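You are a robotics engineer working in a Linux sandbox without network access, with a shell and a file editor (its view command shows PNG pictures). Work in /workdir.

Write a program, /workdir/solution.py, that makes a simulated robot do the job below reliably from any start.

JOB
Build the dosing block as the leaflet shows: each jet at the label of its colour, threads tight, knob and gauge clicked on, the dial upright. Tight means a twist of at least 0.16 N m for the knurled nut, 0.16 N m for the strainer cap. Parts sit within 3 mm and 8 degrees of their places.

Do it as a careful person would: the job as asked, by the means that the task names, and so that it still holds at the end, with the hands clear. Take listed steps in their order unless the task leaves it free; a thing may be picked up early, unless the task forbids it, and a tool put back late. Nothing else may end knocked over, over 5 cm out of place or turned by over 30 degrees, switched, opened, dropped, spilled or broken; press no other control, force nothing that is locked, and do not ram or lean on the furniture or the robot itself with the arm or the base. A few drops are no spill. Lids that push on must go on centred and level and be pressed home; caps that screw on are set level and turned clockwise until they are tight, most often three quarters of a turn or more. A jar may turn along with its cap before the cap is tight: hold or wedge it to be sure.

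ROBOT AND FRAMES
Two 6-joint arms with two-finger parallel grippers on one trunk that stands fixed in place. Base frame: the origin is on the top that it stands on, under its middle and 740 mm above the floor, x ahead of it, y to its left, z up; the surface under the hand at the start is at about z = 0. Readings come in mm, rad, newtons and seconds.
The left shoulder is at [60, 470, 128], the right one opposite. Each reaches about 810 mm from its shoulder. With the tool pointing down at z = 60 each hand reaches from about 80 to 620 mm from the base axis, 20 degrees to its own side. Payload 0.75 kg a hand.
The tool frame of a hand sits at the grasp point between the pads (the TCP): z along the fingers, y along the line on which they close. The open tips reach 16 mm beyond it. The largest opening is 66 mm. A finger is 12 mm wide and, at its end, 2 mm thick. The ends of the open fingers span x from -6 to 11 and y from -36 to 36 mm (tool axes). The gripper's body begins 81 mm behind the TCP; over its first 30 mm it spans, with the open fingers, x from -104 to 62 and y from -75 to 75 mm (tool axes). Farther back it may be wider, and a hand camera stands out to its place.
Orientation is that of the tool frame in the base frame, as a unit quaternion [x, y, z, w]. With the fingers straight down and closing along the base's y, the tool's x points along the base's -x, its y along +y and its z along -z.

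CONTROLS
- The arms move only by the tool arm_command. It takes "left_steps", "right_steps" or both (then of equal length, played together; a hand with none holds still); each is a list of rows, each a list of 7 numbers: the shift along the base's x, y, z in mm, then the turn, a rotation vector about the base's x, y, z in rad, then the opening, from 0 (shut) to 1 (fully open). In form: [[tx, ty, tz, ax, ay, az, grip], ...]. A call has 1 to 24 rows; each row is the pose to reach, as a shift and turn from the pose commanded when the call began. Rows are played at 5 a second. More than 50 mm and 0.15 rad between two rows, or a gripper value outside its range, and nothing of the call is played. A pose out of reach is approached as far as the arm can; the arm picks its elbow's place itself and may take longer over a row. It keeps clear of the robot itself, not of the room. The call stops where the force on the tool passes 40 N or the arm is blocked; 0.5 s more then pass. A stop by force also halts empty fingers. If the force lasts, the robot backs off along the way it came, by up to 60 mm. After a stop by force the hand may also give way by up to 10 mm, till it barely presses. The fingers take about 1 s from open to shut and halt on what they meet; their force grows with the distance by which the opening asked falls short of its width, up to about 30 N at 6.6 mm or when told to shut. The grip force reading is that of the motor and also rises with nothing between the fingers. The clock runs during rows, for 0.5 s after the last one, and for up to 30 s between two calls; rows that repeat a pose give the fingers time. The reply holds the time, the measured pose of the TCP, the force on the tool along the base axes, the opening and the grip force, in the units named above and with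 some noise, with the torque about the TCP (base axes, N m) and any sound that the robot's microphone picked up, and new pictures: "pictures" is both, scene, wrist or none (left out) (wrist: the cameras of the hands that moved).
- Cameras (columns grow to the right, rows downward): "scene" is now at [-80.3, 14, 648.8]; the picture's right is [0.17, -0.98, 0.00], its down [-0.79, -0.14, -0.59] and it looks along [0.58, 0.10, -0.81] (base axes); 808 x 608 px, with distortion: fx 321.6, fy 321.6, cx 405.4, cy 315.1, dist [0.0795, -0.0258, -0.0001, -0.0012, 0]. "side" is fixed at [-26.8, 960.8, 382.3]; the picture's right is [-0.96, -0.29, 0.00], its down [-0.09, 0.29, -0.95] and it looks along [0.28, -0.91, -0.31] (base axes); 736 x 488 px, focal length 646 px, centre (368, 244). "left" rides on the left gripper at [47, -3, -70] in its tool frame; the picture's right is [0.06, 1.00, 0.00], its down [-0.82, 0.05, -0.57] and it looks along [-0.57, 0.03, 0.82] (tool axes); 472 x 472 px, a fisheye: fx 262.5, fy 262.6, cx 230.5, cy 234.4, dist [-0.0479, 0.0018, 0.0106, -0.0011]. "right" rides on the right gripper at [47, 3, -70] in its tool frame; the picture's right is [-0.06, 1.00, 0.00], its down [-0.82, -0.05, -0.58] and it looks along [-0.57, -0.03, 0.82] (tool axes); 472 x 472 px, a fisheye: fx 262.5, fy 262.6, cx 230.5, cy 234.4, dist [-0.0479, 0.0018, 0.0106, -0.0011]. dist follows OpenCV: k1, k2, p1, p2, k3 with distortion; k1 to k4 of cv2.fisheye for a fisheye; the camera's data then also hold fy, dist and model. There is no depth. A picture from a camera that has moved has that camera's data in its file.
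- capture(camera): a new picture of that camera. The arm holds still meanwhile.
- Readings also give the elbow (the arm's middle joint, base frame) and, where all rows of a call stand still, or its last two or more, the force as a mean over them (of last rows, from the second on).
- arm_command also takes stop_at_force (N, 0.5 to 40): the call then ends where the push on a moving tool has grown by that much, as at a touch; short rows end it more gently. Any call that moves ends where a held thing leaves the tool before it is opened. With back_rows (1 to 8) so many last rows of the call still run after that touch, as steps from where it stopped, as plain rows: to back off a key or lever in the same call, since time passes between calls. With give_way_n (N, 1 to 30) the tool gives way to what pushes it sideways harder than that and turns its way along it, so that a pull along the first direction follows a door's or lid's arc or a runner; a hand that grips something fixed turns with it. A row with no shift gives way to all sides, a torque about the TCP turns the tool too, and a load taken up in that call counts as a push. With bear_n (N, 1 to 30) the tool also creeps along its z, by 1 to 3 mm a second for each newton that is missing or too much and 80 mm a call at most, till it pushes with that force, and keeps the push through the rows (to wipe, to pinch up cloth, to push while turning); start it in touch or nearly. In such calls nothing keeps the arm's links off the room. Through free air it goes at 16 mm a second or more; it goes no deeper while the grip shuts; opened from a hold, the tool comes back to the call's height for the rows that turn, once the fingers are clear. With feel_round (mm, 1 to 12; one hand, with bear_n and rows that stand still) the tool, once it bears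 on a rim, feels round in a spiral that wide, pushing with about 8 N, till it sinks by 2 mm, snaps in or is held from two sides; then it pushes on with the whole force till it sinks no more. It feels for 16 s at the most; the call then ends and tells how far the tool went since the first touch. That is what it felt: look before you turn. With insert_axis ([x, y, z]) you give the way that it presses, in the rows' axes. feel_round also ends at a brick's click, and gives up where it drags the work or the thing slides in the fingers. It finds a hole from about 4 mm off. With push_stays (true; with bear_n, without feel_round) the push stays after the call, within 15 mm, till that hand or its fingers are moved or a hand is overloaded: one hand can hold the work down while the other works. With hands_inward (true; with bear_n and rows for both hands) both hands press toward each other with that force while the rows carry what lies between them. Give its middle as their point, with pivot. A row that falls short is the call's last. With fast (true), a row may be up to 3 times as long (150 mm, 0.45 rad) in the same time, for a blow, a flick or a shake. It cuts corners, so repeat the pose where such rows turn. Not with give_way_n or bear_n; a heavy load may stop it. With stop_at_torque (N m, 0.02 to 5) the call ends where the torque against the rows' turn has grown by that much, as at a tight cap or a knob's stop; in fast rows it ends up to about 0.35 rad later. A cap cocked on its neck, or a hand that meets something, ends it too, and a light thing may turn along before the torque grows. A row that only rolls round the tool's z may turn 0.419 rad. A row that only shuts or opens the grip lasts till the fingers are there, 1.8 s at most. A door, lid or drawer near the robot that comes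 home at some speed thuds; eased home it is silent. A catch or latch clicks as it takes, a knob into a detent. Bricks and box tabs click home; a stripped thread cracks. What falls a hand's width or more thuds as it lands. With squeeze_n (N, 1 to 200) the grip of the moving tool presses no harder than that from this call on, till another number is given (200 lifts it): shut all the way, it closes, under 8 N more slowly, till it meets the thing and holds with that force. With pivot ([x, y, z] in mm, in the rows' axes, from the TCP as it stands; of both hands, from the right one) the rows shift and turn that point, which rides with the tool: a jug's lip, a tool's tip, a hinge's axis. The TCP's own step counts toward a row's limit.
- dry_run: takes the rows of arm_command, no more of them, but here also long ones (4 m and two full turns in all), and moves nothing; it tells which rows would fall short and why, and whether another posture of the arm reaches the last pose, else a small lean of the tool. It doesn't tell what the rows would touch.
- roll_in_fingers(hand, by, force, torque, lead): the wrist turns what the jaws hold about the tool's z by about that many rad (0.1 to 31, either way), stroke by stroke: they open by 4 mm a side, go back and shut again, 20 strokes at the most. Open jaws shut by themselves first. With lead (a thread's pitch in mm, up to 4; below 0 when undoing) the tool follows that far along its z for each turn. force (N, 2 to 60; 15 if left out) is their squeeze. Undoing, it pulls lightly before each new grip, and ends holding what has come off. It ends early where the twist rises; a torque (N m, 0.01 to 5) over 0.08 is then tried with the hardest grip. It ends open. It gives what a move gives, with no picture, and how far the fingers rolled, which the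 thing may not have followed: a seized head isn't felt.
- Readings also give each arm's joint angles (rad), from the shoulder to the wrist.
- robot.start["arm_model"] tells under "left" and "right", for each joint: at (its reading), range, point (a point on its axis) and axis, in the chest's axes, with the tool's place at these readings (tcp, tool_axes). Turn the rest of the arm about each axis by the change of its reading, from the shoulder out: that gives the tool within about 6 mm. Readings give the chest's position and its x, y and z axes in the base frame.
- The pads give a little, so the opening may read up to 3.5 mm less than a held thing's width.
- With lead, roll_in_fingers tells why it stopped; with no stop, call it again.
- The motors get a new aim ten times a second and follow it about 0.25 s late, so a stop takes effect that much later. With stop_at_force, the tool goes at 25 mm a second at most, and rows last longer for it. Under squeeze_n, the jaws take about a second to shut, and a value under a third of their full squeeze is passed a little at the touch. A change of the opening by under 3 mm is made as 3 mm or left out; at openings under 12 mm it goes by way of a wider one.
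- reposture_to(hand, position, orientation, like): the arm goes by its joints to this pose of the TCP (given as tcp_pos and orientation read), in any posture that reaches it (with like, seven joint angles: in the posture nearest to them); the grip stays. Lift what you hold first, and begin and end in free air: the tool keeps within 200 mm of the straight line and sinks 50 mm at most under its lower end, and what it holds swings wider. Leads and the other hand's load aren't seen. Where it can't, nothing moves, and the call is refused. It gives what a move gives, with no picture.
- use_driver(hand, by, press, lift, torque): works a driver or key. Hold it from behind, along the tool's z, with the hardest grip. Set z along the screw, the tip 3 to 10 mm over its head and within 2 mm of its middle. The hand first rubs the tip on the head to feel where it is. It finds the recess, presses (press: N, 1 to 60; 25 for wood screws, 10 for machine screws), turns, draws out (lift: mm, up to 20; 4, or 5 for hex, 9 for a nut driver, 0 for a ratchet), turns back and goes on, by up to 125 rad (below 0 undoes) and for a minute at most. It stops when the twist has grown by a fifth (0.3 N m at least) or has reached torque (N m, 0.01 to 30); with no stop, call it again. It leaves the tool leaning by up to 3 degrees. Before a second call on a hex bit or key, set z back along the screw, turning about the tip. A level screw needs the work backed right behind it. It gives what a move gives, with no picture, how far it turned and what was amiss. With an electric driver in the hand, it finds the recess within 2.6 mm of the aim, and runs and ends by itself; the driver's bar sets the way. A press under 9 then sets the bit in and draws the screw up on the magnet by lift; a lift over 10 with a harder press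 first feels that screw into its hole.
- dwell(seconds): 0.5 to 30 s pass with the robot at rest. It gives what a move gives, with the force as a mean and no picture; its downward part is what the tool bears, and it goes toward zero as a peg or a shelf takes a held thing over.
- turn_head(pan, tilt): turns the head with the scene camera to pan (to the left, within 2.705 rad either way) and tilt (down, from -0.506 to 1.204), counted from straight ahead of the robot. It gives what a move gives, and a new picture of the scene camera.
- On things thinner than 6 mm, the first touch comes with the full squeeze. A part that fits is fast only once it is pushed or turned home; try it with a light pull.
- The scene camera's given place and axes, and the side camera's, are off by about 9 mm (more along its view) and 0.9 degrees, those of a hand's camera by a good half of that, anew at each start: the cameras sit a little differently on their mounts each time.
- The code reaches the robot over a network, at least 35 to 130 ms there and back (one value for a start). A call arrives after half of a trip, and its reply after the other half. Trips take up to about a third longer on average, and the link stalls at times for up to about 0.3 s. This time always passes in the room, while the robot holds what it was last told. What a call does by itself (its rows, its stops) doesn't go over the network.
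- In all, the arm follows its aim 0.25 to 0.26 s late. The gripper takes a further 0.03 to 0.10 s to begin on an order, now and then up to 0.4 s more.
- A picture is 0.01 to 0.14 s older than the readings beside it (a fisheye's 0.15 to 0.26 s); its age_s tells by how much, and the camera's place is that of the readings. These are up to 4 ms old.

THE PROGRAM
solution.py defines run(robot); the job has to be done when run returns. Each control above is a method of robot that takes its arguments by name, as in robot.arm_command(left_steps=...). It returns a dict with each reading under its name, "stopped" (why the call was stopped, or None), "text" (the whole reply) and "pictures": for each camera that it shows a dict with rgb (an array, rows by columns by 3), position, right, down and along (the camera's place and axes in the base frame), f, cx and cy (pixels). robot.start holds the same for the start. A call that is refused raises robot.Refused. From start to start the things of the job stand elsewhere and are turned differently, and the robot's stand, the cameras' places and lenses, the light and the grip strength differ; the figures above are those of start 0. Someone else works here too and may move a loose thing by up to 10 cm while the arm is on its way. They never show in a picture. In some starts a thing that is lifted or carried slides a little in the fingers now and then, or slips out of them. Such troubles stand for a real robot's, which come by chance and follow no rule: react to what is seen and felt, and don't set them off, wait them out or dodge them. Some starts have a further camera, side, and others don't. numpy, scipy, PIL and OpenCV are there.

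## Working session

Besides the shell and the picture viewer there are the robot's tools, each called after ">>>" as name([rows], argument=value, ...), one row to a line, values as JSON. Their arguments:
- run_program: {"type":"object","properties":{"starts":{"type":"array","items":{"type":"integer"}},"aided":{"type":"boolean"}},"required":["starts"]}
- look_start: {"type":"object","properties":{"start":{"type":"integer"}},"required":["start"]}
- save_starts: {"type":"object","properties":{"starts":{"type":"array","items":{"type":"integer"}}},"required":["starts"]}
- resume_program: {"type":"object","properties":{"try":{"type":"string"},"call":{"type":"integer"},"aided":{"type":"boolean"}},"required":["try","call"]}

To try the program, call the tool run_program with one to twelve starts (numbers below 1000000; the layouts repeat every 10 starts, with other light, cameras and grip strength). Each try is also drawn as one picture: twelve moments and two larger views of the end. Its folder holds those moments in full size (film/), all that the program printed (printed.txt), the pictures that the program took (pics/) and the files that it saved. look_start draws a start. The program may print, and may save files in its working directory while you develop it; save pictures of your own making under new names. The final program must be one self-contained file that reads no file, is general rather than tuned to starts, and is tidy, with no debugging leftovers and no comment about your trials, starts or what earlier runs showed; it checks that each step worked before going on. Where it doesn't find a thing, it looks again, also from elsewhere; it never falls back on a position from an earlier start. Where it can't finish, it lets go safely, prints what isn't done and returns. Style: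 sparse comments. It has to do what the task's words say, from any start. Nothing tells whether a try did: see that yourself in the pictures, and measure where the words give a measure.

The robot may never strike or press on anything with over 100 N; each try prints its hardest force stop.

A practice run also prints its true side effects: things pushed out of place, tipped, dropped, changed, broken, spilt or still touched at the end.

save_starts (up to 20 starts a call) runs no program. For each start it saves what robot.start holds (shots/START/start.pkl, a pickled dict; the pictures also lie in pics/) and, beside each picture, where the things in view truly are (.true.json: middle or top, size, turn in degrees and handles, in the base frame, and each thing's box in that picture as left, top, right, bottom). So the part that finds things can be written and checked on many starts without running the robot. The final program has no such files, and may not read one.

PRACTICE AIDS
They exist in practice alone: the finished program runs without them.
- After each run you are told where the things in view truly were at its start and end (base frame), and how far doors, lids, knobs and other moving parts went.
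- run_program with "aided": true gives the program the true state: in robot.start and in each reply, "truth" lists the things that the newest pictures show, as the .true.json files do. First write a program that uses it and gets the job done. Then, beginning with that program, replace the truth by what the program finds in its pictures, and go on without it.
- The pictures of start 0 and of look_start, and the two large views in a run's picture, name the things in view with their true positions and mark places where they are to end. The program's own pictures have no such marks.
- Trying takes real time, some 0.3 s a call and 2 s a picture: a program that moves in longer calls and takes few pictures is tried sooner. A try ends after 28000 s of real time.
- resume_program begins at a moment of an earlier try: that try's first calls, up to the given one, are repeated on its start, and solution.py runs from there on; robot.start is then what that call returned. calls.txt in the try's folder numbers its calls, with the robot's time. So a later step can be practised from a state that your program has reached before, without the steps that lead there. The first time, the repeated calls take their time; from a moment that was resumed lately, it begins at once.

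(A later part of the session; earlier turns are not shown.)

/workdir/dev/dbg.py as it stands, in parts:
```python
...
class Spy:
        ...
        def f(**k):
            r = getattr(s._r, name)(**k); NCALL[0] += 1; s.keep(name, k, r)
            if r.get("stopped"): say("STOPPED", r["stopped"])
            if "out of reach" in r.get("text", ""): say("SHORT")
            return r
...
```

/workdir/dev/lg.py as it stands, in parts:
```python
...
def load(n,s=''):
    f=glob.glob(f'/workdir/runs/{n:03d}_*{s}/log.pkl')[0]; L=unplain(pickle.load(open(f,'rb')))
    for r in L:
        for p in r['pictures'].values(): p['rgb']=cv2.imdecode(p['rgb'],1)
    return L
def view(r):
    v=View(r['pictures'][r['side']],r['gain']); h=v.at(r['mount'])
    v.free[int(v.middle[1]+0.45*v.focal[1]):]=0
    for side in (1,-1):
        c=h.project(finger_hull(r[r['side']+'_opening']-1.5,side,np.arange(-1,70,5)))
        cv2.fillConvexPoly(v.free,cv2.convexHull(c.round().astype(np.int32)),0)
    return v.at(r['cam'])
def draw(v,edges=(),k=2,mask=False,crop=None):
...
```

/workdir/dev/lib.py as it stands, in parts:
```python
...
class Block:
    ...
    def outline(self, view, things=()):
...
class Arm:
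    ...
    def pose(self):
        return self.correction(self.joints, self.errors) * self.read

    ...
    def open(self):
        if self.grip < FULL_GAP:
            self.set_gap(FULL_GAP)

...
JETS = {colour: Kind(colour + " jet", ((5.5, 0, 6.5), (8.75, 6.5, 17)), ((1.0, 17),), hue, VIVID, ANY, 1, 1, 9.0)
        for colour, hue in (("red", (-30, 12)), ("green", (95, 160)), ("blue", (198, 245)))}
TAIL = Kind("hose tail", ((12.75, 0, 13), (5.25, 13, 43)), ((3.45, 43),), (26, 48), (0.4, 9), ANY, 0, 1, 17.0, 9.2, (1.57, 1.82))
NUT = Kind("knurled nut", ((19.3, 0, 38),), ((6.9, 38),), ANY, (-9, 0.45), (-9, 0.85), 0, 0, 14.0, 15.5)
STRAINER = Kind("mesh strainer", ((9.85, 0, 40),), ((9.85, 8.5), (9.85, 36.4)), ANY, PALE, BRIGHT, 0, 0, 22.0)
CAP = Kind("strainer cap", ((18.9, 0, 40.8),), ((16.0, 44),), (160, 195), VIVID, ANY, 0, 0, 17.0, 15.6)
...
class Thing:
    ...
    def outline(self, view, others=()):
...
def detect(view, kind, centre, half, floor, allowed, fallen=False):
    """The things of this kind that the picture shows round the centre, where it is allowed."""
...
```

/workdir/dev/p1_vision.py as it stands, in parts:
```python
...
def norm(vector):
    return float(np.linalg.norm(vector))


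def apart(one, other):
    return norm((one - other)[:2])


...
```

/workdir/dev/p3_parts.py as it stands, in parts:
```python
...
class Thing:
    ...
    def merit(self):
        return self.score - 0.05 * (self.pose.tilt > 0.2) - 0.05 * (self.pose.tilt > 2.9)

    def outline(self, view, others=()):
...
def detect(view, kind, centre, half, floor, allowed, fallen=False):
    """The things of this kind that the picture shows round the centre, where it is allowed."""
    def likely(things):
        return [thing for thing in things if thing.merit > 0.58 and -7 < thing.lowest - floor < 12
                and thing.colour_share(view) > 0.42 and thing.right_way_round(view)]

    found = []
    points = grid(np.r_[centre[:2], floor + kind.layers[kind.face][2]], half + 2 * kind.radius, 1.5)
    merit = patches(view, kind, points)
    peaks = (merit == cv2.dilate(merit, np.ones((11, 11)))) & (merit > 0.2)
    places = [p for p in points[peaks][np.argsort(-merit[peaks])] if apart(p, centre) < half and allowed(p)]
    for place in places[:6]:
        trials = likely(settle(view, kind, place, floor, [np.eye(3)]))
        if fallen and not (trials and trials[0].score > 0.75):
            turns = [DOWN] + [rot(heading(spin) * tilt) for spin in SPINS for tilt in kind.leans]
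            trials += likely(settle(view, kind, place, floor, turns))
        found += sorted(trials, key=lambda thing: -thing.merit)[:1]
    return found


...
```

```bash
cd /workdir/dev; sed -n 290,355p p4_job.py; cat dbg.py ev.py lg.py res.sh build.py
```

```text
        for _ in range(3):
            goal = self.resting_place(taker)
            hover = goal.up(35) * self.load.pose.inv()
            self.travel(self.leaned(hover) or hover)
            view = self.see_load()
            carried = Thing(self.load.kind, self.pose * self.load.pose)
            others = [thing for thing in self.bench.observe(view, goal.p, 60) if apart(thing.middle, goal.p) < 45]
            for thing in others:
                if thing.kind is carried.kind or hidden(thing.middle[None], view.pose.p, carried.pose, carried.kind.layers, 4)[0]:
                    self.bench.forget(thing)
            if not any(thing in self.bench.loose for thing in others):
                break
        held = self.load.pose
        if not self.approach(goal.up(9) * held.inv(), held.p):
            self.lower(goal.up(-9) * held.inv(), held.p, push=2.5, stride=1.5)
        thing = self.release()
        thing.score = 1.0
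        self.bench.loose.append(thing)
        say("put down", thing.pose.p, thing.pose.axis * 57.3)  #D


# ---------------------------------------------------------------- the job

WRIST_END, LEAD, THREAD, TIGHT = 2.55, 1.5, 17.0, 0.23


@dataclass
class Step:
    """A part and its place. Heights are those of its foot, in the block's frame."""
    kind: Kind
    site: np.ndarray
    clear: float       # top of what stands there before it
    entry: float       # where it would land on a rim if it were off centre
    seat: float
    fastening: str = None
    travel: float = 0.0  # how far fastening takes it down

    @property
    def rest(self):
        return self.seat + self.travel


def plan(colours):
    rim = PORTS[0][2]
    shoulder = rim + VALVE.height - VALVE.layers[0][2]
    jet_seat = shoulder - JETS["red"].layers[0][2]
    jet_top, pin_top, sieve_seat = jet_seat + JETS["red"].height, SPINDLE[2] + 12, DECK + 5
    return [*(Step(VALVE, port, rim, rim, shoulder - VALVE.height) for port in PORTS),
            *(Step(JETS[colour], port, shoulder, shoulder, jet_seat) for colour, port in zip(colours, PORTS)),
            *(Step(TAIL, port, jet_top, jet_top, shoulder) for port in PORTS),
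            *(Step(NUT, port, shoulder + TAIL.height, shoulder + TAIL.layers[0][2], rim - 7.6, "screw", 4.8) for port in PORTS),
            Step(STRAINER, STRAINER_PORT, STRAINER_PORT[2], STRAINER_PORT[2], sieve_seat),
            Step(CAP, STRAINER_PORT, sieve_seat + STRAINER.height, sieve_seat + STRAINER.height, STRAINER_PORT[2] - 7.6, "screw", 4.8),
            Step(GAUGE, SOCKET, SOCKET[2], SOCKET[2], SOCKET[2] - 10.2, "click", 1.6),
            Step(KNOB, SPINDLE, pin_top, pin_top, SPINDLE[2] + 0.3, "click", 1.6)]


class Job:
    def __init__(self, robot):
        self.robot = robot
        self.hands = [Hand(robot, "left"), Hand(robot, "right")]
        self.bench, self.steps, self.last_seen = None, [], None

    @property
    def block(self):
        return self.bench.block


# ---- debugging
import pickle, time, traceback, zlib
np.set_printoptions(suppress=True, linewidth=220, precision=2)
LOG = []
NCALL = [0]
def say(*a):
    if isinstance(a[0], str) and len(a[0]) - len(a[0].lstrip()) > globals().get("LOUD", 0): return
    print(f"[{NCALL[0]}]", *[np.round(x, 2) if isinstance(x, (float, np.ndarray)) else x for x in a])
class Spy:
    def __init__(s, robot): s._r = robot; s.start = robot.start; s.Refused = robot.Refused; s.keep("start", {}, robot.start)
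    def keep(s, name, k, r):
        r2 = dict(r); r2["pictures"] = {n: dict(p, rgb=cv2.imencode(".png", p["rgb"])[1]) for n, p in (r.get("pictures") or {}).items()}
        LOG.append(dict(r2, call=name, args=k, n=NCALL[0]))
    def __getattr__(s, name):
        def f(**k):
            r = getattr(s._r, name)(**k); NCALL[0] += 1; s.keep(name, k, r)
            if r.get("stopped"): say("STOPPED", r["stopped"])
            if "out of reach" in r.get("text", ""): say("SHORT")
            return r
        return f
def remember(**k): LOG[-1].update({n: copy.deepcopy(v) for n, v in k.items()})
def plain(x):
    if isinstance(x, Pose): return ("Pose", x.p, x.R)
    if isinstance(x, dict): return {k: plain(v) for k, v in x.items()}
    if isinstance(x, (list, tuple)): return [plain(v) for v in x]
    return x
_look = Arm.look
def look(self):
    v = _look(self); remember(side=self.side, cam=v.pose, tool=self.pose, mount=self.mount, gain=self.gain, errors=self.errors); return v
Arm.look = look
class Freezer(pickle.Pickler):
    def persistent_id(s, o):
        if isinstance(o, type) and o.__module__ == Pose.__module__: return ("class", o.__name__)
        if isinstance(o, Kind): return ("kind", o.name)
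        if isinstance(o, Step): return ("step", [x is o for x in s.job.steps].index(True), s.job.block.colours)
        if isinstance(o, Spy): return ("robot",)
        if isinstance(o, dict) and "text" in o and "pictures" in o: return ("reply",)
class Thawer(pickle.Unpickler):
    def persistent_load(s, p):
        if p[0] == "class": return globals()[p[1]]
        if p[0] == "kind": return [k for k in KINDS if k.name == p[1]][0]
        if p[0] == "step":
            s.steps = s.steps or plan(p[2]); return s.steps[p[1]]
        return s.robot if p[0] == "robot" else s.robot.start
def checkpoint(job):
    if not globals().get("SAVE"): return
    with open(f"state_{NCALL[0]}.pkl", "wb") as f:
        p = Freezer(f); p.job = job; p.dump(job)
    say("checkpoint", len(job.bench.done))
def restore(robot, path):
    t = Thawer(open(path, "rb")); t.robot, t.steps = robot, None; job = t.load(); job.steps = t.steps or plan(job.block.colours)
    NCALL[0] = int(path.split("_")[-1][:-4]); return job
_run = run
def run(robot):
    t = time.time()
    try: _run(Spy(robot))
    except Exception: traceback.print_exc(file=__import__("sys").stdout)
    pickle.dump(plain(LOG), open("log.pkl", "wb")); print("calls", NCALL[0], "real", round(time.time() - t), "cpu", round(time.process_time()), "sim", LOG[-1].get("time_s"))
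from lg import *
import time,collections,os
from multiprocessing import Pool
import lib; lib.VERBOSE=False
FALL=os.environ.get('FALL','')
def one(name):
    run_,_,st=name.partition(':'); L=load(int(run_),st and 'start'+st); good=[];bad=[];miss=[];n=0;t0=time.process_time(); B=None
    for r in L:
        b=[t for t in r.get('truth',[]) if t['name']=='dosing block']
        if b: B=Pose(np.array(b[0]['centre'])*[1,1,0],rot(np.radians(b[0]['yaw'])*EZ))
        if 'cam' not in r or r[r['side']+'_opening']<60 or r['n']<int(os.environ.get('FROM',45)): continue
        v=view(r); n+=1
        T=[(t['name'].replace('pressure ',''),np.array(t['centre'],float),t.get('tilt',0)) for t in r['truth']]
        ok=lambda p:(abs(B.inv()(p)[:2])>[135,88]).any() and apart(p,v.pose.p)<1.5*v.pose.p[2]
        c=v.pose.p*[1,1,0]; half=min(200,v.pose.p[2])
        for k in KINDS:
            if FALL and not any(nm==k.name and ok(p) and apart(p,c)<half for nm,p,_ in T): continue
            F=detect(v,k,c,half,2.0,ok,bool(FALL))
            for f in F:
                m=[tl for nm,p,tl in T if nm==k.name and norm((p-f.middle)[:2])<18]
                if m and abs(m[0]-f.pose.tilt*57.3)<20: good.append((k.name+(' fallen' if m[0]>20 else ''),round(f.score,2)))
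                elif not(k is GAUGE and len(T)>=16): bad.append((name,r['n'],k.name,f.middle.round().tolist(),round(f.score,2),round(f.pose.tilt*57.3),[(nm,tl) for nm,p,tl in T if norm((p-f.middle)[:2])<25]))
            for nm,p,tl in T:
                if nm==k.name and ok(p) and norm((p-c)[:2])<half-15 and v.sees(p+circle(0*EZ,k.radius+10).points).all() and not any(norm((p-f.middle)[:2])<18 for f in F): miss.append((name,r['n'],nm,p.tolist(),tl))
    return good,bad,miss,n,time.process_time()-t0
R=Pool(2).map(one,sys.argv[1:]); good=collections.defaultdict(list)
for r in R:
    for k,g in r[0]: good[k].append(g)
bad=sum((r[1] for r in R),[]); miss=sum((r[2] for r in R),[])
print(sum(r[3] for r in R),'views',sum(r[4] for r in R)/sum(r[3] for r in R),'s each')
for k,g in sorted(good.items()): print(k,len(g),np.percentile(g,[0,10,50]))
print('BAD',len(bad)); [print(*b) for b in bad[:20]]
print('MISS',len(miss)); [print(*b) for b in miss[:20]]
import pickle,glob,numpy as np,cv2,sys
from lib import *
from cam import sheet
def unplain(x):
    if isinstance(x,tuple) and len(x)==3 and isinstance(x[0],str) and x[0]=='Pose': return Pose(x[1],x[2])
    if isinstance(x,dict): return {k:unplain(v) for k,v in x.items()}
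    if isinstance(x,list): return [unplain(v) for v in x]
    return x
def load(n,s=''):
    f=glob.glob(f'/workdir/runs/{n:03d}_*{s}/log.pkl')[0]; L=unplain(pickle.load(open(f,'rb')))
    for r in L:
        for p in r['pictures'].values(): p['rgb']=cv2.imdecode(p['rgb'],1)
    return L
def view(r):
    v=View(r['pictures'][r['side']],r['gain']); h=v.at(r['mount'])
    v.free[int(v.middle[1]+0.45*v.focal[1]):]=0
    for side in (1,-1):
        c=h.project(finger_hull(r[r['side']+'_opening']-1.5,side,np.arange(-1,70,5)))
        cv2.fillConvexPoly(v.free,cv2.convexHull(c.round().astype(np.int32)),0)
    return v.at(r['cam'])
def draw(v,edges=(),k=2,mask=False,crop=None):
    im=cv2.resize(v.rgb.clip(0,255).astype('u1'),None,fx=k,fy=k,interpolation=cv2.INTER_CUBIC)
    if mask:
        m=cv2.resize(v.free,None,fx=k,fy=k)<.5; im[m]=im[m]*.7+[60,0,60]
    for i,e in enumerate(edges):
        P=e.points if hasattr(e,'points') else e
        for u in v.project(P): cv2.circle(im,tuple(int(x) for x in ((u+.5)*k-.5).round()),1,[(255,0,255),(0,255,255),(255,0,0),(0,255,0)][i%4],-1)
    if crop is not None:
        c,h=crop; u=(v.project(c)*k).astype(int); h*=k; im=np.pad(im,((h,h),(h,h),(0,0)))[max(u[1],0):max(u[1],0)+2*h,max(u[0],0):max(u[0],0)+2*h]
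    return im
class Rb:
    def __init__(s,st): s.start=st
# res.sh TRYDIR CALL [extra]
cd /workdir/dev
cat > xr.py <<F
SAVE=True
def run(robot):
    job=restore(robot,"$(ls -d /workdir/runs/$1*)/state_$2.pkl")
    ${3:-job.work()}
F
python build.py debug xr.py
import sys,re,glob
# build.py [final|debug] [extra files...]
mode=sys.argv[1]; src=''.join(open(f).read() for f in sorted(glob.glob('/workdir/dev/p[0-9]_*.py')))
if mode=='final':
    src=''.join(l for l in src.splitlines(True) if not l.rstrip().endswith('#D'))
    open('/workdir/solution.py','w').write(src)
else:
    lib=src+'\nnp.set_printoptions(suppress=True,linewidth=220,precision=2)\ndef say(*a):\n    if VERBOSE: print(*[np.round(x,2) if isinstance(x,(float,np.ndarray)) else x for x in a])\nVERBOSE=True\ndef remember(**k): pass\n'
    open('/workdir/dev/lib.py','w').write(lib)
    if mode=='debug':
        extra=[open(f).read() for f in sys.argv[2:]]
        open('/workdir/solution.py','w').write(src+'\n\n'+'\n'.join(extra)+open('/workdir/dev/dbg.py').read())
print(len(src.splitlines()),'lines')
```

```bash
cd /workdir/dev; cat p2_arm.py
```

```text
# ---------------------------------------------------------------- arms

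JOINTS = [0, 1, 3, 4, 5, 6]
FULL_GAP, TIP = 66.0, 16.0
TIP_FRONT, TIP_BACK = 7.9, -1.65
PAD = (TIP_FRONT + TIP_BACK) / 2
CRUISE = 180.0


def finger_edges(gap):
    parts = []
    for side in (1, -1):
        front, back = (np.array([x, side * gap / 2, TIP]) for x in (TIP_FRONT, TIP_BACK))
        parts += [line(front, back, -side * EY, 5, LIGHTER),
                  line(back, back + [-12.2, side * 3.2, -36], -side * EY, 14, LIGHTER),
                  line(front + [0, side * 3.1, 0], front + [5.1, side * 10.8, -22], EX + EZ, 14, LIGHTER)]
    return Edges.join(parts)


def finger_hull(gap, side, rises):
    """Corners of a finger's cross-sections, at these distances from its tip."""
    return np.array([[x, side * (gap / 2 + y), TIP - h] for h in rises
                     for x in (TIP_FRONT + 0.3 * h, TIP_BACK - 0.38 * h) for y in (0, 3 + 0.4 * h)])


class Chain:
    """The joints of one arm."""

    def __init__(self, start, side):
        model = start["arm_model"][side]
        chest = Pose(start["chest position"], np.array(start["chest axes"]).T)
        self.at, self.range = np.array(model["at"])[JOINTS], np.array(model["range"])[JOINTS]
        self.points = chest(np.array(model["point"])[JOINTS])
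        self.axes = unit(np.array(model["axis"])[JOINTS] @ chest.R.T)
        self.tool = chest * Pose(model["tcp"], Rotation.from_matrix(np.array(model["tool_axes"]).T).as_matrix())
        self.shoulder = self.points[0]

    def forward(self, joints):
        """The tool's pose and its change with each joint."""
        link, axes, points = Pose(), [], []
        for axis, point, turn in zip(self.axes, self.points, joints - self.at):
            axes.append(link.R @ axis)
            points.append(link(point))
            R = rot(axis * turn)
            link = link * Pose(point - R @ point, R)
        pose = link * self.tool
        return pose, np.r_[np.cross(axes, pose.p - points).T, np.transpose(axes)]

    def inverse(self, target):
        """The joint angles for a pose, or None where it is out of reach."""
        joints = self.at.copy()
        joints[0] += self.axes[0, 2] * wrap(bearing(target.p - self.shoulder) - bearing(self.tool.p - self.shoulder))
        pose, slope = self.forward(joints)
        joints[5] += bearing(pose.R.T @ target.R[:, 0]) * np.sign(slope[3:, 5] @ pose.axis)
        for _ in range(16):
            pose, slope = self.forward(joints)
            step = np.linalg.lstsq(slope, target.minus(pose), rcond=None)[0]
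            joints += step * min(1, 0.4 / max(abs(step).max(), 1e-9))
            if abs(step).max() < 1e-5:
                joints[5] = wrap(joints[5])
                inside = (joints > self.range[:, 0] + 0.08) & (joints < self.range[:, 1] - 0.08)
                return joints if inside.all() and joints[2] > 0.36 else None
        return None


class Arm:
    """An arm with its hand and camera. Poses are true ones, as far as it is calibrated."""

    def __init__(self, robot, side):
        self.robot, self.side = robot, side
        self.chain = Chain(robot.start, side)
        self.errors = np.zeros(11)
        self.gain, self.sounds = np.ones(3), ""
        self.note(robot.start)
        self.grip, self.drag, self.slant = self.gap, 4.0, np.zeros(3)
        self.mount = self.nominal = None

    def note(self, reply):
        self.reply = reply
        self.joints = np.array(reply[self.side + "_joint angles"])[JOINTS]
        self.read = Pose(reply[self.side + "_tcp_pos"], Rotation.from_quat(reply[self.side + "_orientation"]).as_matrix())
        self.gap = reply[self.side + "_opening"]
        self.force = np.array(reply[self.side + "_ft_force"])
        self.twist = -float(self.read.axis @ reply[self.side + "_wrist_torque"])
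        self.sounds += reply.get("heard", "")
        return reply

    def correction(self, joints, errors):
        """From the read pose to the true one, by the joints' offsets, their sag and the base's shift."""
        pose, slope = self.chain.forward(joints)
        bent = joints + errors[:6]
        bent[1:3] += errors[6:8] * slope[2, 1:3] / 400
        return Pose(errors[8:]) * self.chain.forward(bent)[0] * pose.inv()

    @property
    def pose(self):
        return self.correction(self.joints, self.errors) * self.read

    def solve(self, target):
        """The joint readings at which the tool is at the target, or None."""
        joints = self.joints
        for _ in range(2):
            joints = self.chain.inverse(self.correction(joints, self.errors).inv() * target)
            if joints is None:
                break
        return joints

    def leaned(self, target, most=0.7):
        """The pose with the least outward lean that makes it reachable, or None."""
        across = heading(bearing(target.p - self.chain.shoulder) - np.pi / 2)
        for lean in np.arange(0, most + 0.01, 0.04):
            pose = Pose(target.p, rot(across * lean) @ target.R)
            if self.solve(pose) is not None:
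                return pose
        return None

    def play(self, steps, grip=None, **options):
        """Plays shifts and turns, each counted from the present command."""
        self.grip = self.grip if grip is None else float(np.clip(grip, 0, FULL_GAP))
        rows = [[*map(float, step), self.grip / FULL_GAP] for step in steps]
        return self.note(self.robot.arm_command(**{self.side + "_steps": rows}, **options))

    def shift(self, step, stride=30.0, **options):
        count = int(max(1, np.ceil(norm(step[:3]) / stride), np.ceil(norm(step[3:]) / 0.12)))
        for rows in np.array_split(np.arange(count), -(-count // 20)):
            reply = self.play([step * (i + 1) / count for i in range(len(rows))], **options)
            if reply["stopped"]:
                break
        return reply

    def error(self, target):
        """The shift and turn that the readings have to make for the tool to be at the target."""
        return (self.read * self.pose.inv() * target).minus(self.read)

    def move(self, target, stride=30.0):
        if self.shift(self.error(target), stride)["stopped"]:
            raise Trouble(f"the {self.side} arm was stopped on its way")

    def rise(self, height):
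        for _ in range(5):
            if self.pose.p[2] > height - 12:
                return
            target = self.pose.up(height - self.pose.p[2])
            if self.solve(target) is None:
                target = self.pose.up(40) if self.pose.p[2] < 125 and self.solve(self.pose.up(40)) is not None else self.leaned(target)
            self.move(target or self.pose.up(20))

    def sweep(self, target):
        """Goes by the joints, which keeps them within their ranges."""
        end = self.solve(target)
        if end is None:
            raise Trouble(f"the {self.side} arm cannot reach there")
        start, last = self.joints, self.read
        path = [self.chain.forward(start + (end - start) * t)[0] for t in np.linspace(0, 1, 9)]
        steps = np.array([a.minus(b) for a, b in zip(path, path[1:])])
        count = int(8 * np.linalg.norm(steps.reshape(8, 2, 3) / [[36], [0.125]], axis=2).max()) + 1
        path = [self.chain.forward(start + (end - start) * (i + 1) / count)[0] for i in range(count)]
        for first in range(0, count, 20):
            rows = path[first:first + 20]
            if self.play([pose.minus(last) for pose in rows])["stopped"]:
                raise Trouble(f"the {self.side} arm was stopped on its way")
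            last = rows[-1]

    def travel(self, target, height=CRUISE):
        self.rise(height)
        self.sweep(self.leaned(target.up(max(0, height - target.p[2]))) or target)
        if target.p[2] < height:
            self.move(target)

    def park(self):
        rest = Pose(self.chain.shoulder * [1, 1, 0] + [260, 0, 230], DOWN)
        if norm(rest.p - self.pose.p) > 60:
            self.travel(rest, 220)

    def lower(self, target, point, push=6.0, stride=14.0):
        """Lowers the tool in shortening steps and steers the given point of it by the readings.
        Tells whether it touched something before it got there."""
        for _ in range(60):
            error = np.r_[target(point) - self.pose(point), target.minus(self.pose)[3:]]
            say("  lower", error * [1, 1, 1, 57.3, 57.3, 57.3], self.force, self.drag)  #D
            if error[2] > -0.7:
                break
            step = error * [0.7, 0.7, 0, 0.4, 0.4, 0.4]
            step[:3] -= np.cross(step[3:], self.pose.R @ point)
            step[2] = -np.clip(-0.55 * error[2], 1.2 if norm(error[:2]) < 0.8 else 0.6, stride)
            if self.play([step])["stopped"] or self.force[2] > self.drag + push:
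                return True
        return False

    def approach(self, target, point):
        """Comes down through free air, and notes the drag of the joints on the way."""
        forces = []
        while self.pose.p[2] > target.p[2] + 5 and len(forces) < 12:
            error = target.minus(self.pose)
            self.move(self.pose.plus(error * [0.9, 0.9, 0.65, 0.7, 0.7, 0.7]), 14)
            forces.append(self.force[2])
        self.drag = float(np.clip(max(forces[-2:], default=self.drag), 1, 9))
        return self.lower(target, point)

    def relax(self):
        """Takes the push off what the tool bears on."""
        for _ in range(20):
            if self.force[2] < self.drag + 2:
                break
            self.play([[0, 0, np.clip((self.force[2] - self.drag) / 5, 0.8, 3), 0, 0, 0]])

    def roll(self, angle, step=np.zeros(6), rate=0.14, **options):
        """Turns the tool clockwise about its commanded axis, which slants from the read one."""
        axis = unit(self.read.axis + self.slant)
        shares = np.linspace(0, 1, int(abs(angle) / rate) + 2)[1:]
        return self.play([np.r_[step[:3] * t, rotvec(rot(step[3:] * t) @ rot(axis * angle * t))] for t in shares], **options)

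    def unwind(self, joint, place):
        """Rolls the free tool till its last joint reads so, keeps it in that place, and learns the slant."""
        for _ in range(8):
            angle = float(np.clip(self.joints[5] - joint, -1.4, 1.4))
            step = np.r_[0.7 * (place.p - self.pose.p), 0.6 * rotvec(swing(self.pose.axis, place.axis))]
            say("  unwind", angle, step * [1, 1, 1, 57.3, 57.3, 57.3], self.slant * 57.3)  #D
            if abs(angle) < 0.2 and norm(step[:3] * [1, 1, 0.5]) < 0.8 and norm(step[3:]) < 0.008:
                break
            before = self.read.axis
            if self.roll(angle * (abs(angle) > 0.2), step)["stopped"]:
                raise Trouble(f"the {self.side} hand was stopped in turning")
            if abs(angle) > 0.8:
                drift = self.read.axis - rot(step[3:]) @ before
                self.slant = self.slant + 0.5 * np.linalg.lstsq(rot(before * angle) - np.eye(3), drift, rcond=1e-3)[0]

    def set_gap(self, gap):
        self.play(np.zeros((3, 6)), gap)

    def open(self):
        if self.grip < FULL_GAP:
            self.set_gap(FULL_GAP)

    def look(self):
        picture = self.play(np.zeros((2, 6)), pictures="wrist")["pictures"][self.side]
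        view = View(picture, self.gain)
        if self.nominal is None:
            self.mount = self.nominal = self.read.inv() * view.pose
        self.read.R = view.pose.R @ self.nominal.R.T
        in_hand = view.at(self.mount)
        view.free[int(view.middle[1] + 0.45 * view.focal[1]):] = 0
        for side in (1, -1):
            corners = in_hand.project(finger_hull(self.gap - 1.5, side, np.arange(-1, 70, 5)))
            cv2.fillConvexPoly(view.free, cv2.convexHull(corners.round().astype(np.int32)), 0)
        return view.at(self.pose * self.mount)


# ---------------------------------------------------------------- calibration

ARM_SPREAD = [0.02, 0.02, 0.03, 0.03, 0.05, 0.05, 0.006, 0.006, 1, 1, 1]
MOUNT_SPREAD = [5, 5, 5, 0.012, 0.012, 0.012]


def weights(info, floor):
    return np.linalg.cholesky(np.linalg.inv(np.linalg.pinv(info) + np.diag(floor) ** 2)).T


class Calibration:
    """Fits an arm's errors and its camera's mount to pictures of the block and of the fingers."""

    def __init__(self, arm, block, known):
        self.arm, self.block, self.home = arm, block, block.pose
        self.spread = np.r_[ARM_SPREAD, MOUNT_SPREAD, [0.5, 0.5, 0.2, 1e-3, 1e-3, 2e-3] if known else [50, 50, 0.2, 1e-3, 1e-3, 0.2]]
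        self.shots, self.views, self.fingers = [], [], None

    def add(self, view):
        arm = self.arm
        score, seen = find_block(view, self.block.pose.p, 60, colours=self.block.colours)
        say("calibration picture", score)  #D
        if score > 0.5:
            match = align(view, seen.outline(view), seen.pose.p, (5, 5, 5, 0.05, 0.05, 0.05), (2, 1.5, 1.5))
            self.shots.append((arm.joints, arm.read, view.pose.inv() * match.motion * seen.pose,
                               weights(match.info, [0.3] * 3 + [0.002] * 3)))
            self.views.append(view)
            self.fit()

    def add_fingers(self):
        view = self.views[0].at(self.arm.mount)
        view.rgb = np.max([v.rgb for v in self.views], 0)
        view.free = np.ones_like(view.free)
        match = align(view, finger_edges(self.arm.gap), np.zeros(3), (4, 4, 4, 0.01, 0.01, 0.01), (14, 10, 7, 4, 3, 2, 2))
        say("fingers", match.score, match.motion.minus(Pose()) * [1, 1, 1, 57.3, 57.3, 57.3])  #D
        if match.score > 0.7:
            self.fingers = match.motion.inv() * self.arm.mount, weights(match.info, [0.5] * 3 + [0.004] * 3)
            self.fit()

    def unpack(self, x):
        x = x * self.spread
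        return x[:11], self.arm.nominal.plus(x[11:17]), self.home.plus(x[17:])

    def misfit(self, x):
        errors, mount, block = self.unpack(x)
        rows = [weight @ (self.arm.correction(joints, errors) * read * mount * seen).minus(block)
                for joints, read, seen, weight in self.shots]
        if self.fingers:
            seen, weight = self.fingers
            rows.append(weight @ (mount * seen.inv()).minus(Pose()))
        return np.concatenate([x, *rows])

    def fit(self):
        result = least_squares(self.misfit, np.zeros(len(self.spread)), loss="soft_l1", f_scale=3)
        self.arm.errors, self.arm.mount, self.block.pose = self.unpack(result.x)
        self.error = float(np.sqrt(np.mean(result.fun[len(self.spread):] ** 2)))
        say("fit", self.error, self.arm.errors[:8] * 1000, self.arm.errors[8:], (result.x * self.spread)[11:] * ([1, 1, 1, 57.3, 57.3, 57.3] * 2))  #D


def calibrate(arm, block, known):
    """Looks at the block from several sides. Unless it is known, the block's pose is fitted too."""
    if not known:
        block.pose = Pose(block.pose.p * [1, 1, 0], rot(bearing(block.pose.R[:, 0]) * EZ))
    calibration = Calibration(arm, block, known)
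    arm.open()
    arm.errors = np.zeros(11)
    for roll, out, aside, distance in ((0, 0, 0, 170), (1.2, 0.3, 0, 150), (2.4, 0, 0.25, 130), (0.6, 0.1, -0.3, 110),
                                       (-0.6, 0.35, 0.2, 110), (-2.4, 0.15, 0, 130), (-1.3, 0, -0.2, 150), (0, 0, 0, 100)):
        middle = block.pose(DECK * EZ)
        azimuth = bearing(middle - arm.chain.shoulder)
        for lean in np.arange(out, 1.0, 0.08):
            R = rot(azimuth * EZ) @ rot([aside, -lean, 0]) @ rot(roll * EZ) @ DOWN
            pose = Pose(middle - R[:, 2] * distance / R[2, 2] ** 2, R)
            if arm.solve(pose) is not None:
                arm.travel(pose, 140 if calibration.shots else CRUISE)
                calibration.add(arm.look())
                break
        if len(calibration.shots) == 1:
            arm.gain = arm.gain * block.white_balance(calibration.views[0].at(arm.pose * arm.mount))
    if len(calibration.shots) < 5:
        raise Trouble(f"the {arm.side} hand's camera does not find the block")
    calibration.add_fingers()
    if calibration.error > 1.6:
        raise Trouble(f"the {arm.side} hand's pictures of the block do not agree")
```

```bash
cd /workdir/dev; cat p1_vision.py
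```

```text
"""Builds the dosing block: valves, jets, hose tails, nuts, strainer, cap, gauge, knob.

Each arm first calibrates itself with its hand camera on the block. All parts are then
found, gripped, set and checked by fitting their outlines to the pictures.
Lengths are in mm, angles in rad.
"""
import copy
import itertools
from dataclasses import dataclass

import cv2
import numpy as np
from scipy.optimize import least_squares
from scipy.spatial.transform import Rotation

EX, EY, EZ = np.eye(3)
DOWN = np.diag([-1.0, 1.0, -1.0])
SPINS = np.arange(24) * np.pi / 12


class Trouble(Exception):
    """A step did not work."""


def rot(vector):
    return cv2.Rodrigues(np.asarray(vector, float).reshape(3))[0]


def rotvec(matrix):
    return Rotation.from_matrix(matrix).as_rotvec()


def norm(vector):
    return float(np.linalg.norm(vector))


def apart(one, other):
    return norm((one - other)[:2])


def unit(vectors):
    return vectors / np.maximum(np.linalg.norm(vectors, axis=-1, keepdims=True), 1e-9)


def wrap(angle):
    return (angle + np.pi) % (2 * np.pi) - np.pi


def heading(angle):
    return np.array([np.cos(angle), np.sin(angle), 0.0])


def bearing(vector):
    return float(np.arctan2(vector[1], vector[0]))


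def swing(start, end):
    """The shortest rotation from one direction to another."""
    axis = np.cross(start, end)
    return rot(unit(axis) * np.arctan2(norm(axis), start @ end))


class Pose:
    def __init__(self, p=(0, 0, 0), R=np.eye(3)):
        self.p, self.R = np.array(p, float), np.array(R, float)

    def __mul__(self, other):
        return Pose(self(other.p), self.R @ other.R)

    def __call__(self, points):
        return np.asarray(points, float) @ self.R.T + self.p

    def inv(self):
        return Pose(-self.p @ self.R, self.R.T)

    def up(self, height):
        return Pose(self.p + height * EZ, self.R)

    def minus(self, other):
        return np.r_[self.p - other.p, rotvec(self.R @ other.R.T)]

    def plus(self, step):
        return Pose(self.p + step[:3], rot(step[3:]) @ self.R)

    @property
    def axis(self):
        return self.R[:, 2]

    @property
    def tilt(self):
        return float(np.arccos(np.clip(self.R[2, 2], -1, 1)))


def about(centre, step):
    """A shift with a turn about the given point."""
    R = rot(step[3:])
    return Pose(centre + step[:3] - R @ centre, R)


# ---------------------------------------------------------------- pictures

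def sample(image, uv):
    flat = np.nan_to_num(uv.reshape(-1, 2), nan=-9).clip(-9, 9999).astype(np.float32)
    count = len(flat)
    flat = np.resize(flat, (-(-count // 256), 256, 2))
    values = cv2.remap(image, flat, None, cv2.INTER_LINEAR)
    return values.reshape(-1, *image.shape[2:])[:count].reshape(uv.shape[:-1] + image.shape[2:])


def edge_directions(rgb, faint):
    """Each pixel's direction of change as a doubled angle, of length near one at a clear edge."""
    dy, dx = np.gradient(np.log(rgb + 20), axis=(0, 1))
    slope = ((dx + 1j * dy) ** 2).sum(-1)
    return slope / (abs(slope) + faint)


class View:
    """A picture with its lens, its place, and a mask of what is not hidden by the hand."""

    def __init__(self, picture, gain=np.ones(3)):
        self.pose = Pose(picture["position"], np.array([picture[k] for k in ("right", "down", "along")]).T)
        self.focal = np.array([picture["f"], picture.get("fy", picture["f"])])
        self.middle = np.array([picture["cx"], picture["cy"]])
        self.dist = list(picture.get("dist", [0] * 5))
        self.fisheye = picture.get("model") == "fisheye"
        self.rgb = cv2.GaussianBlur(picture["rgb"].astype(np.float32), (0, 0), 0.7) * np.float32(gain)
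        self.free = np.zeros(self.rgb.shape[:2], np.float32)
        self.free[4:-4, 4:-4] = 1
        if self.fisheye:
            v, u = np.indices(self.free.shape)
            self.free *= np.hypot(u - self.middle[0], v - self.middle[1]) < 0.97 * self.focal[0]
        top = self.free[:len(self.free) // 2] > 0
        self.level = float(np.median(self.rgb[:len(top)][top].mean(1)))
        slopes = edge_directions(self.rgb, 0.002)
        self.slopes = cv2.GaussianBlur(np.dstack([slopes.real, slopes.imag]).astype(np.float32), (0, 0), 1.2)

    def at(self, pose):
        view = copy.copy(self)
        view.pose = pose
        return view

    def project(self, points):
        x, y, z = np.moveaxis((points - self.pose.p) @ self.pose.R, -1, 0)
        k = self.dist
        if self.fisheye:
            r = np.maximum(np.hypot(x, y), 1e-9)
            t = np.minimum(np.arctan2(r, z), 1.6)
            scale = t * np.polyval([k[3], k[2], k[1], k[0], 1], t * t) / r
            x, y = x * scale, y * scale
        else:
            x, y = x / np.maximum(z, 1), y / np.maximum(z, 1)
            r2 = np.minimum(x * x + y * y, 2.5)
            scale = np.polyval([k[4], k[1], k[0], 1], r2)
            x, y = (x * scale + 2 * k[2] * x * y + k[3] * (r2 + 2 * x * x),
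                    y * scale + 2 * k[3] * x * y + k[2] * (r2 + 2 * y * y))
        return np.stack([x, y], -1) * self.focal + self.middle

    def colours(self, points):
        return sample(self.rgb, self.project(points))

    def sees(self, points):
        return sample(self.free, self.project(points)) > 0.9

    def scale(self, point):
        """Pixels to a millimetre at that point."""
        return self.focal[0] / norm(point - self.pose.p)


def grid(centre, half, step, turn=0.0):
    line = np.arange(-half, half + step / 2, step)
    return centre + line[None, :, None] * heading(turn) + line[:, None, None] * heading(turn + np.pi / 2)


def chroma(rgb):
    return rgb / (rgb.sum(-1, keepdims=True) + 15)


# ---------------------------------------------------------------- outlines

class Edges:
    """Points on a model's edges: place, direction, outward side, and the change of colour
    that is expected on going outward (zero where it isn't known)."""

    def __init__(self, points, along, outward, tone=(0, 0, 0)):
        self.data = np.stack(np.broadcast_arrays(points, along, outward, np.array(tone, float)), 1)

    @staticmethod
    def of(data):
        return Edges(*data.transpose(1, 0, 2))

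    @staticmethod
    def join(parts):
        return Edges.of(np.concatenate([part.data for part in parts]))

    @property
    def points(self):
        return self.data[:, 0]

    def only(self, keep):
        return Edges.of(self.data[keep])

    def moved(self, pose):
        return Edges(pose(self.points), self.data[:, 1] @ pose.R.T, self.data[:, 2] @ pose.R.T, self.data[:, 3])


def circle(centre, radius, tone=(0, 0, 0), count=28):
    a = np.arange(count) * 2 * np.pi / count
    out = np.c_[np.cos(a), np.sin(a), 0 * a]
    return Edges(centre + radius * out, np.cross(EZ, out), out, tone)


def line(start, end, outward, count, tone=(0, 0, 0)):
    start, end = np.array(start, float), np.array(end, float)
    t = (np.arange(count)[:, None] + 1) / (count + 1)
    return Edges(start + t * (end - start), unit(end - start), np.array(outward, float), tone)


def rectangle(centre, half, step, tone=(0, 0, 0)):
    sides = []
    for sign, (a, b) in itertools.product((1, -1), ((0, 1), (1, 0))):
        out, along = sign * np.eye(3)[a], np.eye(3)[b] * half[b]
        middle = centre + out * half[a]
        sides.append(line(middle - along, middle + along, out, max(3, int(2 * half[b] / step)), tone))
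    return Edges.join(sides)


def hidden(points, eye, pose, layers, margin=0.0):
    """Which points lie behind a stack of cylinders (radius, bottom, top)."""
    inverse = pose.inv()
    points, eye = inverse(points), inverse(eye)
    ray = eye - points
    rise = np.where(abs(ray[:, 2]) < 1e-6, 1e-6, ray[:, 2])
    nearest = -(points[:, :2] * ray[:, :2]).sum(1) / np.maximum((ray[:, :2] ** 2).sum(1), 1e-9)
    result = np.zeros(len(points), bool)
    for radius, bottom, top in layers:
        ends = np.sort([(z - points[:, 2]) / rise for z in (bottom - margin, top + margin)], 0)
        first, last = np.maximum(ends[0], 0), np.minimum(ends[1], 1)
        t = np.clip(nearest, first, last)[:, None]
        result |= (first < last) & (np.linalg.norm((points + t * ray)[:, :2], axis=1) < radius + margin)
    return result


@dataclass
class Match:
    motion: Pose
    score: float
    seen: float
    info: np.ndarray


def trace(view, edges, reach):
    """Looks across each edge point for the edge in the picture."""
    points, along, outward, tone = edges.data.transpose(1, 0, 2)
    uv = view.project(points)
    normal = unit(view.project(points + 0.1 * along) - uv)[:, ::-1] * [1, -1]
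    normal *= np.where(((view.project(points + 0.1 * outward) - uv) * normal).sum(1) < 0, -1, 1)[:, None]
    steps = np.arange(-reach - 1, reach + 1.01, 0.25)
    profile = sample(view.rgb, uv[:, None] + normal[:, None] * steps[:, None])
    level = (profile[:, 6:] + profile[:, :-6]).mean(2, keepdims=True) / 2
    change = (profile[:, 6:] - profile[:, :-6]) * np.sqrt(140 / (level + 20))
    steps = steps[3:-3]
    strength = np.where(tone.any(1)[:, None], (change * tone[:, None]).sum(2), np.linalg.norm(change, axis=2) / 1.7)
    peak = np.zeros(strength.shape, bool)
    peak[:, 1:-1] = (strength[:, 1:-1] >= strength[:, 2:]) & (strength[:, 1:-1] > strength[:, :-2])
    merit = np.sqrt(strength.clip(0)) * peak * np.exp(-0.5 * (steps / reach) ** 2)
    best, rows = merit.argmax(1).clip(1, len(steps) - 2), np.arange(len(uv))
    a, b, c = (strength[rows, best + k] for k in (-1, 0, 1))
    offset = steps[best] + 0.125 * np.clip((a - c) / np.minimum(a - 2 * b + c, -1e-6), -1, 1)
    found = uv + normal * offset[:, None]
    return found, normal, (merit[rows, best] > 0) & (b > 7) & (sample(view.free, found) > 0.9)


def align(view, edges, centre, spread, reaches, basis=np.eye(6)):
    """Moves a model rigidly till its edges lie on the picture's. The spread is the expected
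    size of the shift and of the turn about the centre, along the columns of the basis."""
    scale = basis * np.asarray(spread, float)
    x, info, score = np.zeros(6), np.eye(6), 0.0
    shown = edges
    for reach in reaches:
        shown = edges.only(view.sees(about(centre, scale @ x)(edges.points)))
        if len(shown.points) < 8:
            return Match(Pose(), 0.0, 0.0, np.zeros((6, 6)))
        found, normal, good = trace(view, shown.moved(about(centre, scale @ x)), reach)

        def misfit(x):
            return ((view.project(about(centre, scale @ x)(shown.points)) - found) * normal).sum(1)

        error = misfit(x)
        slope = np.array([misfit(x + 1e-3 * e) - error for e in np.eye(6)]).T / 1e-3
        start = x
        for width in (reach / 2, reach / 3, reach / 5, reach / 5):
            weight = good / (1 + ((error + slope @ (x - start)) / width) ** 2) / max(0.8, reach / 4) ** 2
            info = slope.T @ (slope * weight[:, None])
            x = np.linalg.solve(info + np.eye(6), slope.T @ (weight * (slope @ start - error)))
        score = float(np.mean(good & (abs(misfit(x)) < 0.9)))
    inverse = np.linalg.pinv(scale)
    return Match(about(centre, scale @ x), score, len(shown.points) / len(edges.points), inverse.T @ info @ inverse)


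# ---------------------------------------------------------------- the block

LABEL_TONES = {"green": (0.5, -0.6, 0.1), "blue": (0.6, 0.1, -0.7), "red": (-0.7, 0.35, 0.35)}
LIGHTER = np.full(3, 1 / 3)
OFF_BRASS = (-0.7, -0.2, 0.3)
BLOCK_TINT = np.array([0.88, 1.0, 1.09])
PITCH, ROW, DECK = 75.0, 36.0, 33.0
PORTS = [np.array([k * PITCH, ROW, DECK + 27.0]) for k in (-1, 0, 1)]
STRAINER_PORT = np.array([-PITCH, -ROW, DECK + 16.7])
SPINDLE = np.array([0.0, -ROW, DECK + 5.6])
SOCKET = np.array([PITCH, -ROW, DECK + 12.6])
LABELS = [np.array([k * PITCH, 4.0, DECK]) for k in (-1, 0, 1)]
BOSSES = [(Pose(p), [(r, DECK - p[2], h)]) for p, r, h in
          [*((p, 14.5, 0) for p in PORTS), (STRAINER_PORT, 14.5, 0), (SOCKET, 10.7, 0), (SPINDLE, 11, 0)]]
BOSSES.append((Pose(SPINDLE), [(4, 0, 12)]))


class Block:
    def __init__(self, pose, colours):
        self.pose, self.colours = pose, colours
        parts = [rectangle(p, (31, 7.2), 4, LABEL_TONES[c]) for p, c in zip(LABELS, colours)]
        for port in (*PORTS, STRAINER_PORT):
            parts += [circle(port, 10.5, LIGHTER), circle(port, 14.5, -LIGHTER)]
        parts += [circle(SOCKET, 5.6, (0.7, 0.3, -0.2), 16), circle(SOCKET, 10.7, OFF_BRASS),
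                  circle(SPINDLE, 11.0, OFF_BRASS), rectangle((DECK - 2.1) * EZ, (111.9, 65.8), 6)]
        self.edges = Edges.join(parts)

    def outline(self, view, things=()):
        edges = self.edges.moved(self.pose)
        covered = np.zeros(len(edges.points), bool)
        for pose, layers in BOSSES:
            covered |= hidden(edges.points, view.pose.p, self.pose * pose, layers, -0.4)
        for thing in things:
            covered |= hidden(edges.points, view.pose.p, thing.pose, thing.kind.layers, 1.5)
        return edges.only(~covered)

    def white_balance(self, view):
        points = self.pose([[x, y, DECK] for x in (-45, -38, -30, 30, 38, 45) for y in (-50, -35, -20, 25, 40, 55)])
        grey = np.median(view.colours(points[view.sees(points)]), 0) / BLOCK_TINT
        return grey.mean() / grey


def label_rows(view, centre, half):
    """The likeliest places for a row of three labels, as blocks facing either way."""
    step, found = 2.0, []
    for turn in np.arange(0, np.pi, np.pi / 40):
        points = grid(np.r_[centre[:2], DECK], half + 110, step, turn)
        r, g, b = np.moveaxis(chroma(view.colours(points)) * view.sees(points)[..., None], -1, 0)
        maps = {}
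        for colour, tint in (("green", g - (r + b) / 2), ("blue", b - (r + g) / 2), ("red", r - (g + b) / 2)):
            bar = cv2.blur(tint, (27, 5))
            maps[colour] = (bar - np.maximum(np.roll(bar, 8, 0), np.roll(bar, -8, 0))).clip(0, 0.15) + 0.004
        for colours in itertools.permutations(maps):
            merit = np.prod([np.roll(maps[c], -int(k * PITCH / step), 1) for k, c in zip((-1, 0, 1), colours)], 0)
            merit = cv2.GaussianBlur(merit, (0, 0), 1)[55:-55, 55:-55]
            at = np.unravel_index(merit.argmax(), merit.shape)
            found.append((merit[at], points[55:-55, 55:-55][at], turn, colours))
    _, middle, turn, colours = max(found, key=lambda entry: entry[0])
    poses = [Pose(middle, rot(angle * EZ)) * Pose(-LABELS[1]) for angle in (turn, turn + np.pi)]
    return [Block(poses[0], colours), Block(poses[1], colours[::-1])]


def find_block(view, centre, half, things=(), colours=None):
    """The block as this picture shows it, and how well it matches."""
    results = []
    for block in label_rows(view, centre, half):
        if colours in (None, block.colours):
            sharp = view.scale(block.pose.p)
            reaches = [max(1.5, mm * sharp) for mm in (9, 9, 7, 5, 3, 2, 1.2, 1.2)]
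            tilt = 0.06 if view.fisheye else 0.015
            match = align(view, block.outline(view, things), block.pose.p, (8, 8, 10, tilt, tilt, 0.06), reaches)
            block.pose = match.motion * block.pose
            results.append((match.score * min(1, match.seen / 0.3), block))
    return max(results, key=lambda entry: entry[0], default=(0.0, None))
```

```bash
cd /workdir/dev; tail -n 2 ../runs/020_*/printed.txt; python - <<'E'
import re
s=open('p3_parts.py').read()
s=s.replace("""        return self.score - 0.05 * (self.pose.tilt > 0.2) - 0.05 * (self.pose.tilt > 2.9)
""","""        return self.score - 0.06 * (self.pose.tilt > 0.2) - 0.05 * (self.pose.tilt > 2.9)
""")
s=s.replace("""        if fallen and not (trials and trials[0].score > 0.75):
""","""        if fallen and apart(place, view.pose.p) < 0.9 * view.pose.p[2] and not (trials and trials[0].score > 0.75):
""")
open('p3_parts.py','w').write(s)
s=open('ev.py').read()
s=s.replace("and apart(p,v.pose.p)<1.5*v.pose.p[2]","and apart(p,v.pose.p)<1.5*v.pose.p[2] and p[0]<480 and norm(p[:2])>75")
open('ev.py','w').write(s)
E
python build.py lib; time FALL=1 python ev.py 20:5 20:6 19 17
```

```text
==> ../runs/020_start5/printed.txt <==
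not done: strainer cap, gauge, flow knob
calls 1163 real 1351 cpu 125 sim 1749.5

==> ../runs/020_start6/printed.txt <==
not done: strainer cap, gauge, flow knob
calls 1084 real 1282 cpu 111 sim 1725.7
1570 lines
158 views 0.49529098233544305 s each
blue jet 2 [0.85 0.86 0.91]
blue jet fallen 7 [0.67 0.72 0.77]
check valve 13 [0.82 0.83 0.89]
flow knob 71 [0.59 0.63 0.92]
gauge 11 [0.63 0.68 0.71]
green jet 6 [0.91 0.92 0.94]
hose tail 21 [0.59 0.6  0.74]
knurled nut 38 [0.72 0.82 0.86]
mesh strainer 14 [0.59 0.64 0.81]
red jet 6 [0.84 0.86 0.9 ]
strainer cap 18 [0.64 0.69 0.88]
strainer cap fallen 73 [0.66 0.68 0.75]
BAD 9
20:5 48 mesh strainer [323.0, -51.0, 13.0] 0.68 86 [('mesh strainer', 0)]
20:5 169 knurled nut [402.0, -54.0, 20.0] 0.73 92 [('knurled nut', 0)]
20:5 212 knurled nut [358.0, -72.0, 21.0] 0.68 90 []
20:5 362 knurled nut [403.0, -57.0, 21.0] 0.74 91 [('knurled nut', 0)]
20:5 636 mesh strainer [330.0, -12.0, 13.0] 0.68 87 []
20:5 769 knurled nut [403.0, -337.0, 21.0] 0.65 94 []
20:6 223 hose tail [203.0, 287.0, 14.0] 0.78 89 []
20:6 362 knurled nut [401.0, -234.0, 20.0] 0.68 93 [('knurled nut', 0)]
17 516 knurled nut [333.0, -107.0, 21.0] 0.72 89 [('mesh strainer', 0)]
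MISS 19
20:5 57 check valve [404.0, 466.0, 17.0] 0
20:5 99 mesh strainer [330.0, -65.0, 24.0] 0
20:5 135 mesh strainer [330.0, -65.0, 24.0] 0
20:5 169 mesh strainer [330.0, -65.0, 24.0] 0
20:5 212 mesh strainer [330.0, -65.0, 24.0] 0
20:5 261 blue jet [366.0, 218.0, 9.0] 90
20:5 330 mesh strainer [330.0, -65.0, 24.0] 0
20:5 362 mesh strainer [330.0, -65.0, 24.0] 0
20:5 408 mesh strainer [330.0, -65.0, 24.0] 0
20:5 440 mesh strainer [330.0, -65.0, 24.0] 0
20:5 476 mesh strainer [330.0, -65.0, 24.0] 0
20:5 482 knurled nut [405.0, -125.0, 23.0] 0
20:5 636 mesh strainer [330.0, -65.0, 24.0] 0
20:5 763 mesh strainer [330.0, -65.0, 24.0] 0
20:5 911 mesh strainer [330.0, -65.0, 24.0] 0
20:5 1025 flow knob [175.0, -97.0, 11.0] 0
20:6 659 mesh strainer [330.0, -115.0, 24.0] 0
20:6 996 flow knob [163.0, -161.0, 11.0] 0
20:6 1065 strainer cap [156.0, -48.0, 19.0] 90
real	0m42.465s
user	1m19.920s
sys	0m0.830s
```

```bash
cd /workdir/dev; cat > t3.py <<'E'
from lg import *
import lib; lib.VERBOSE=False
cases=[(20,'start5',48,STRAINER),(20,'start5',169,NUT),(20,'start5',212,NUT),(20,'start5',636,STRAINER),(20,'start5',769,NUT),(20,'start6',223,TAIL),(17,'',516,NUT),(20,'start5',482,NUT),(20,'start6',1065,CAP),(20,'start5',261,JETS['blue'])]
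C=[(323,-51),(402,-54),(358,-72),(330,-12),(403,-337),(203,287),(333,-107),(405,-125),(156,-48),(366,218)]
Ls={};ims=[]
for (n,s,c,k),p in zip(cases,C):
    if (n,s) not in Ls: Ls[n,s]=load(n,s)
    r=[r for r in Ls[n,s] if r['n']==c][0]; v=view(r); p=np.array([*p,15.])
    F=detect(v,k,p,30,2.0,lambda p:True,True)
    im=draw(v,[f.outline(v) for f in F],k=3,crop=(p,50)); ims.append(im)
cv2.imwrite('/tmp/a.png',np.vstack([np.hstack(ims[:5]),np.hstack(ims[5:])])[...,::-1])
E
python t3.py
```

```text
(no output)
```

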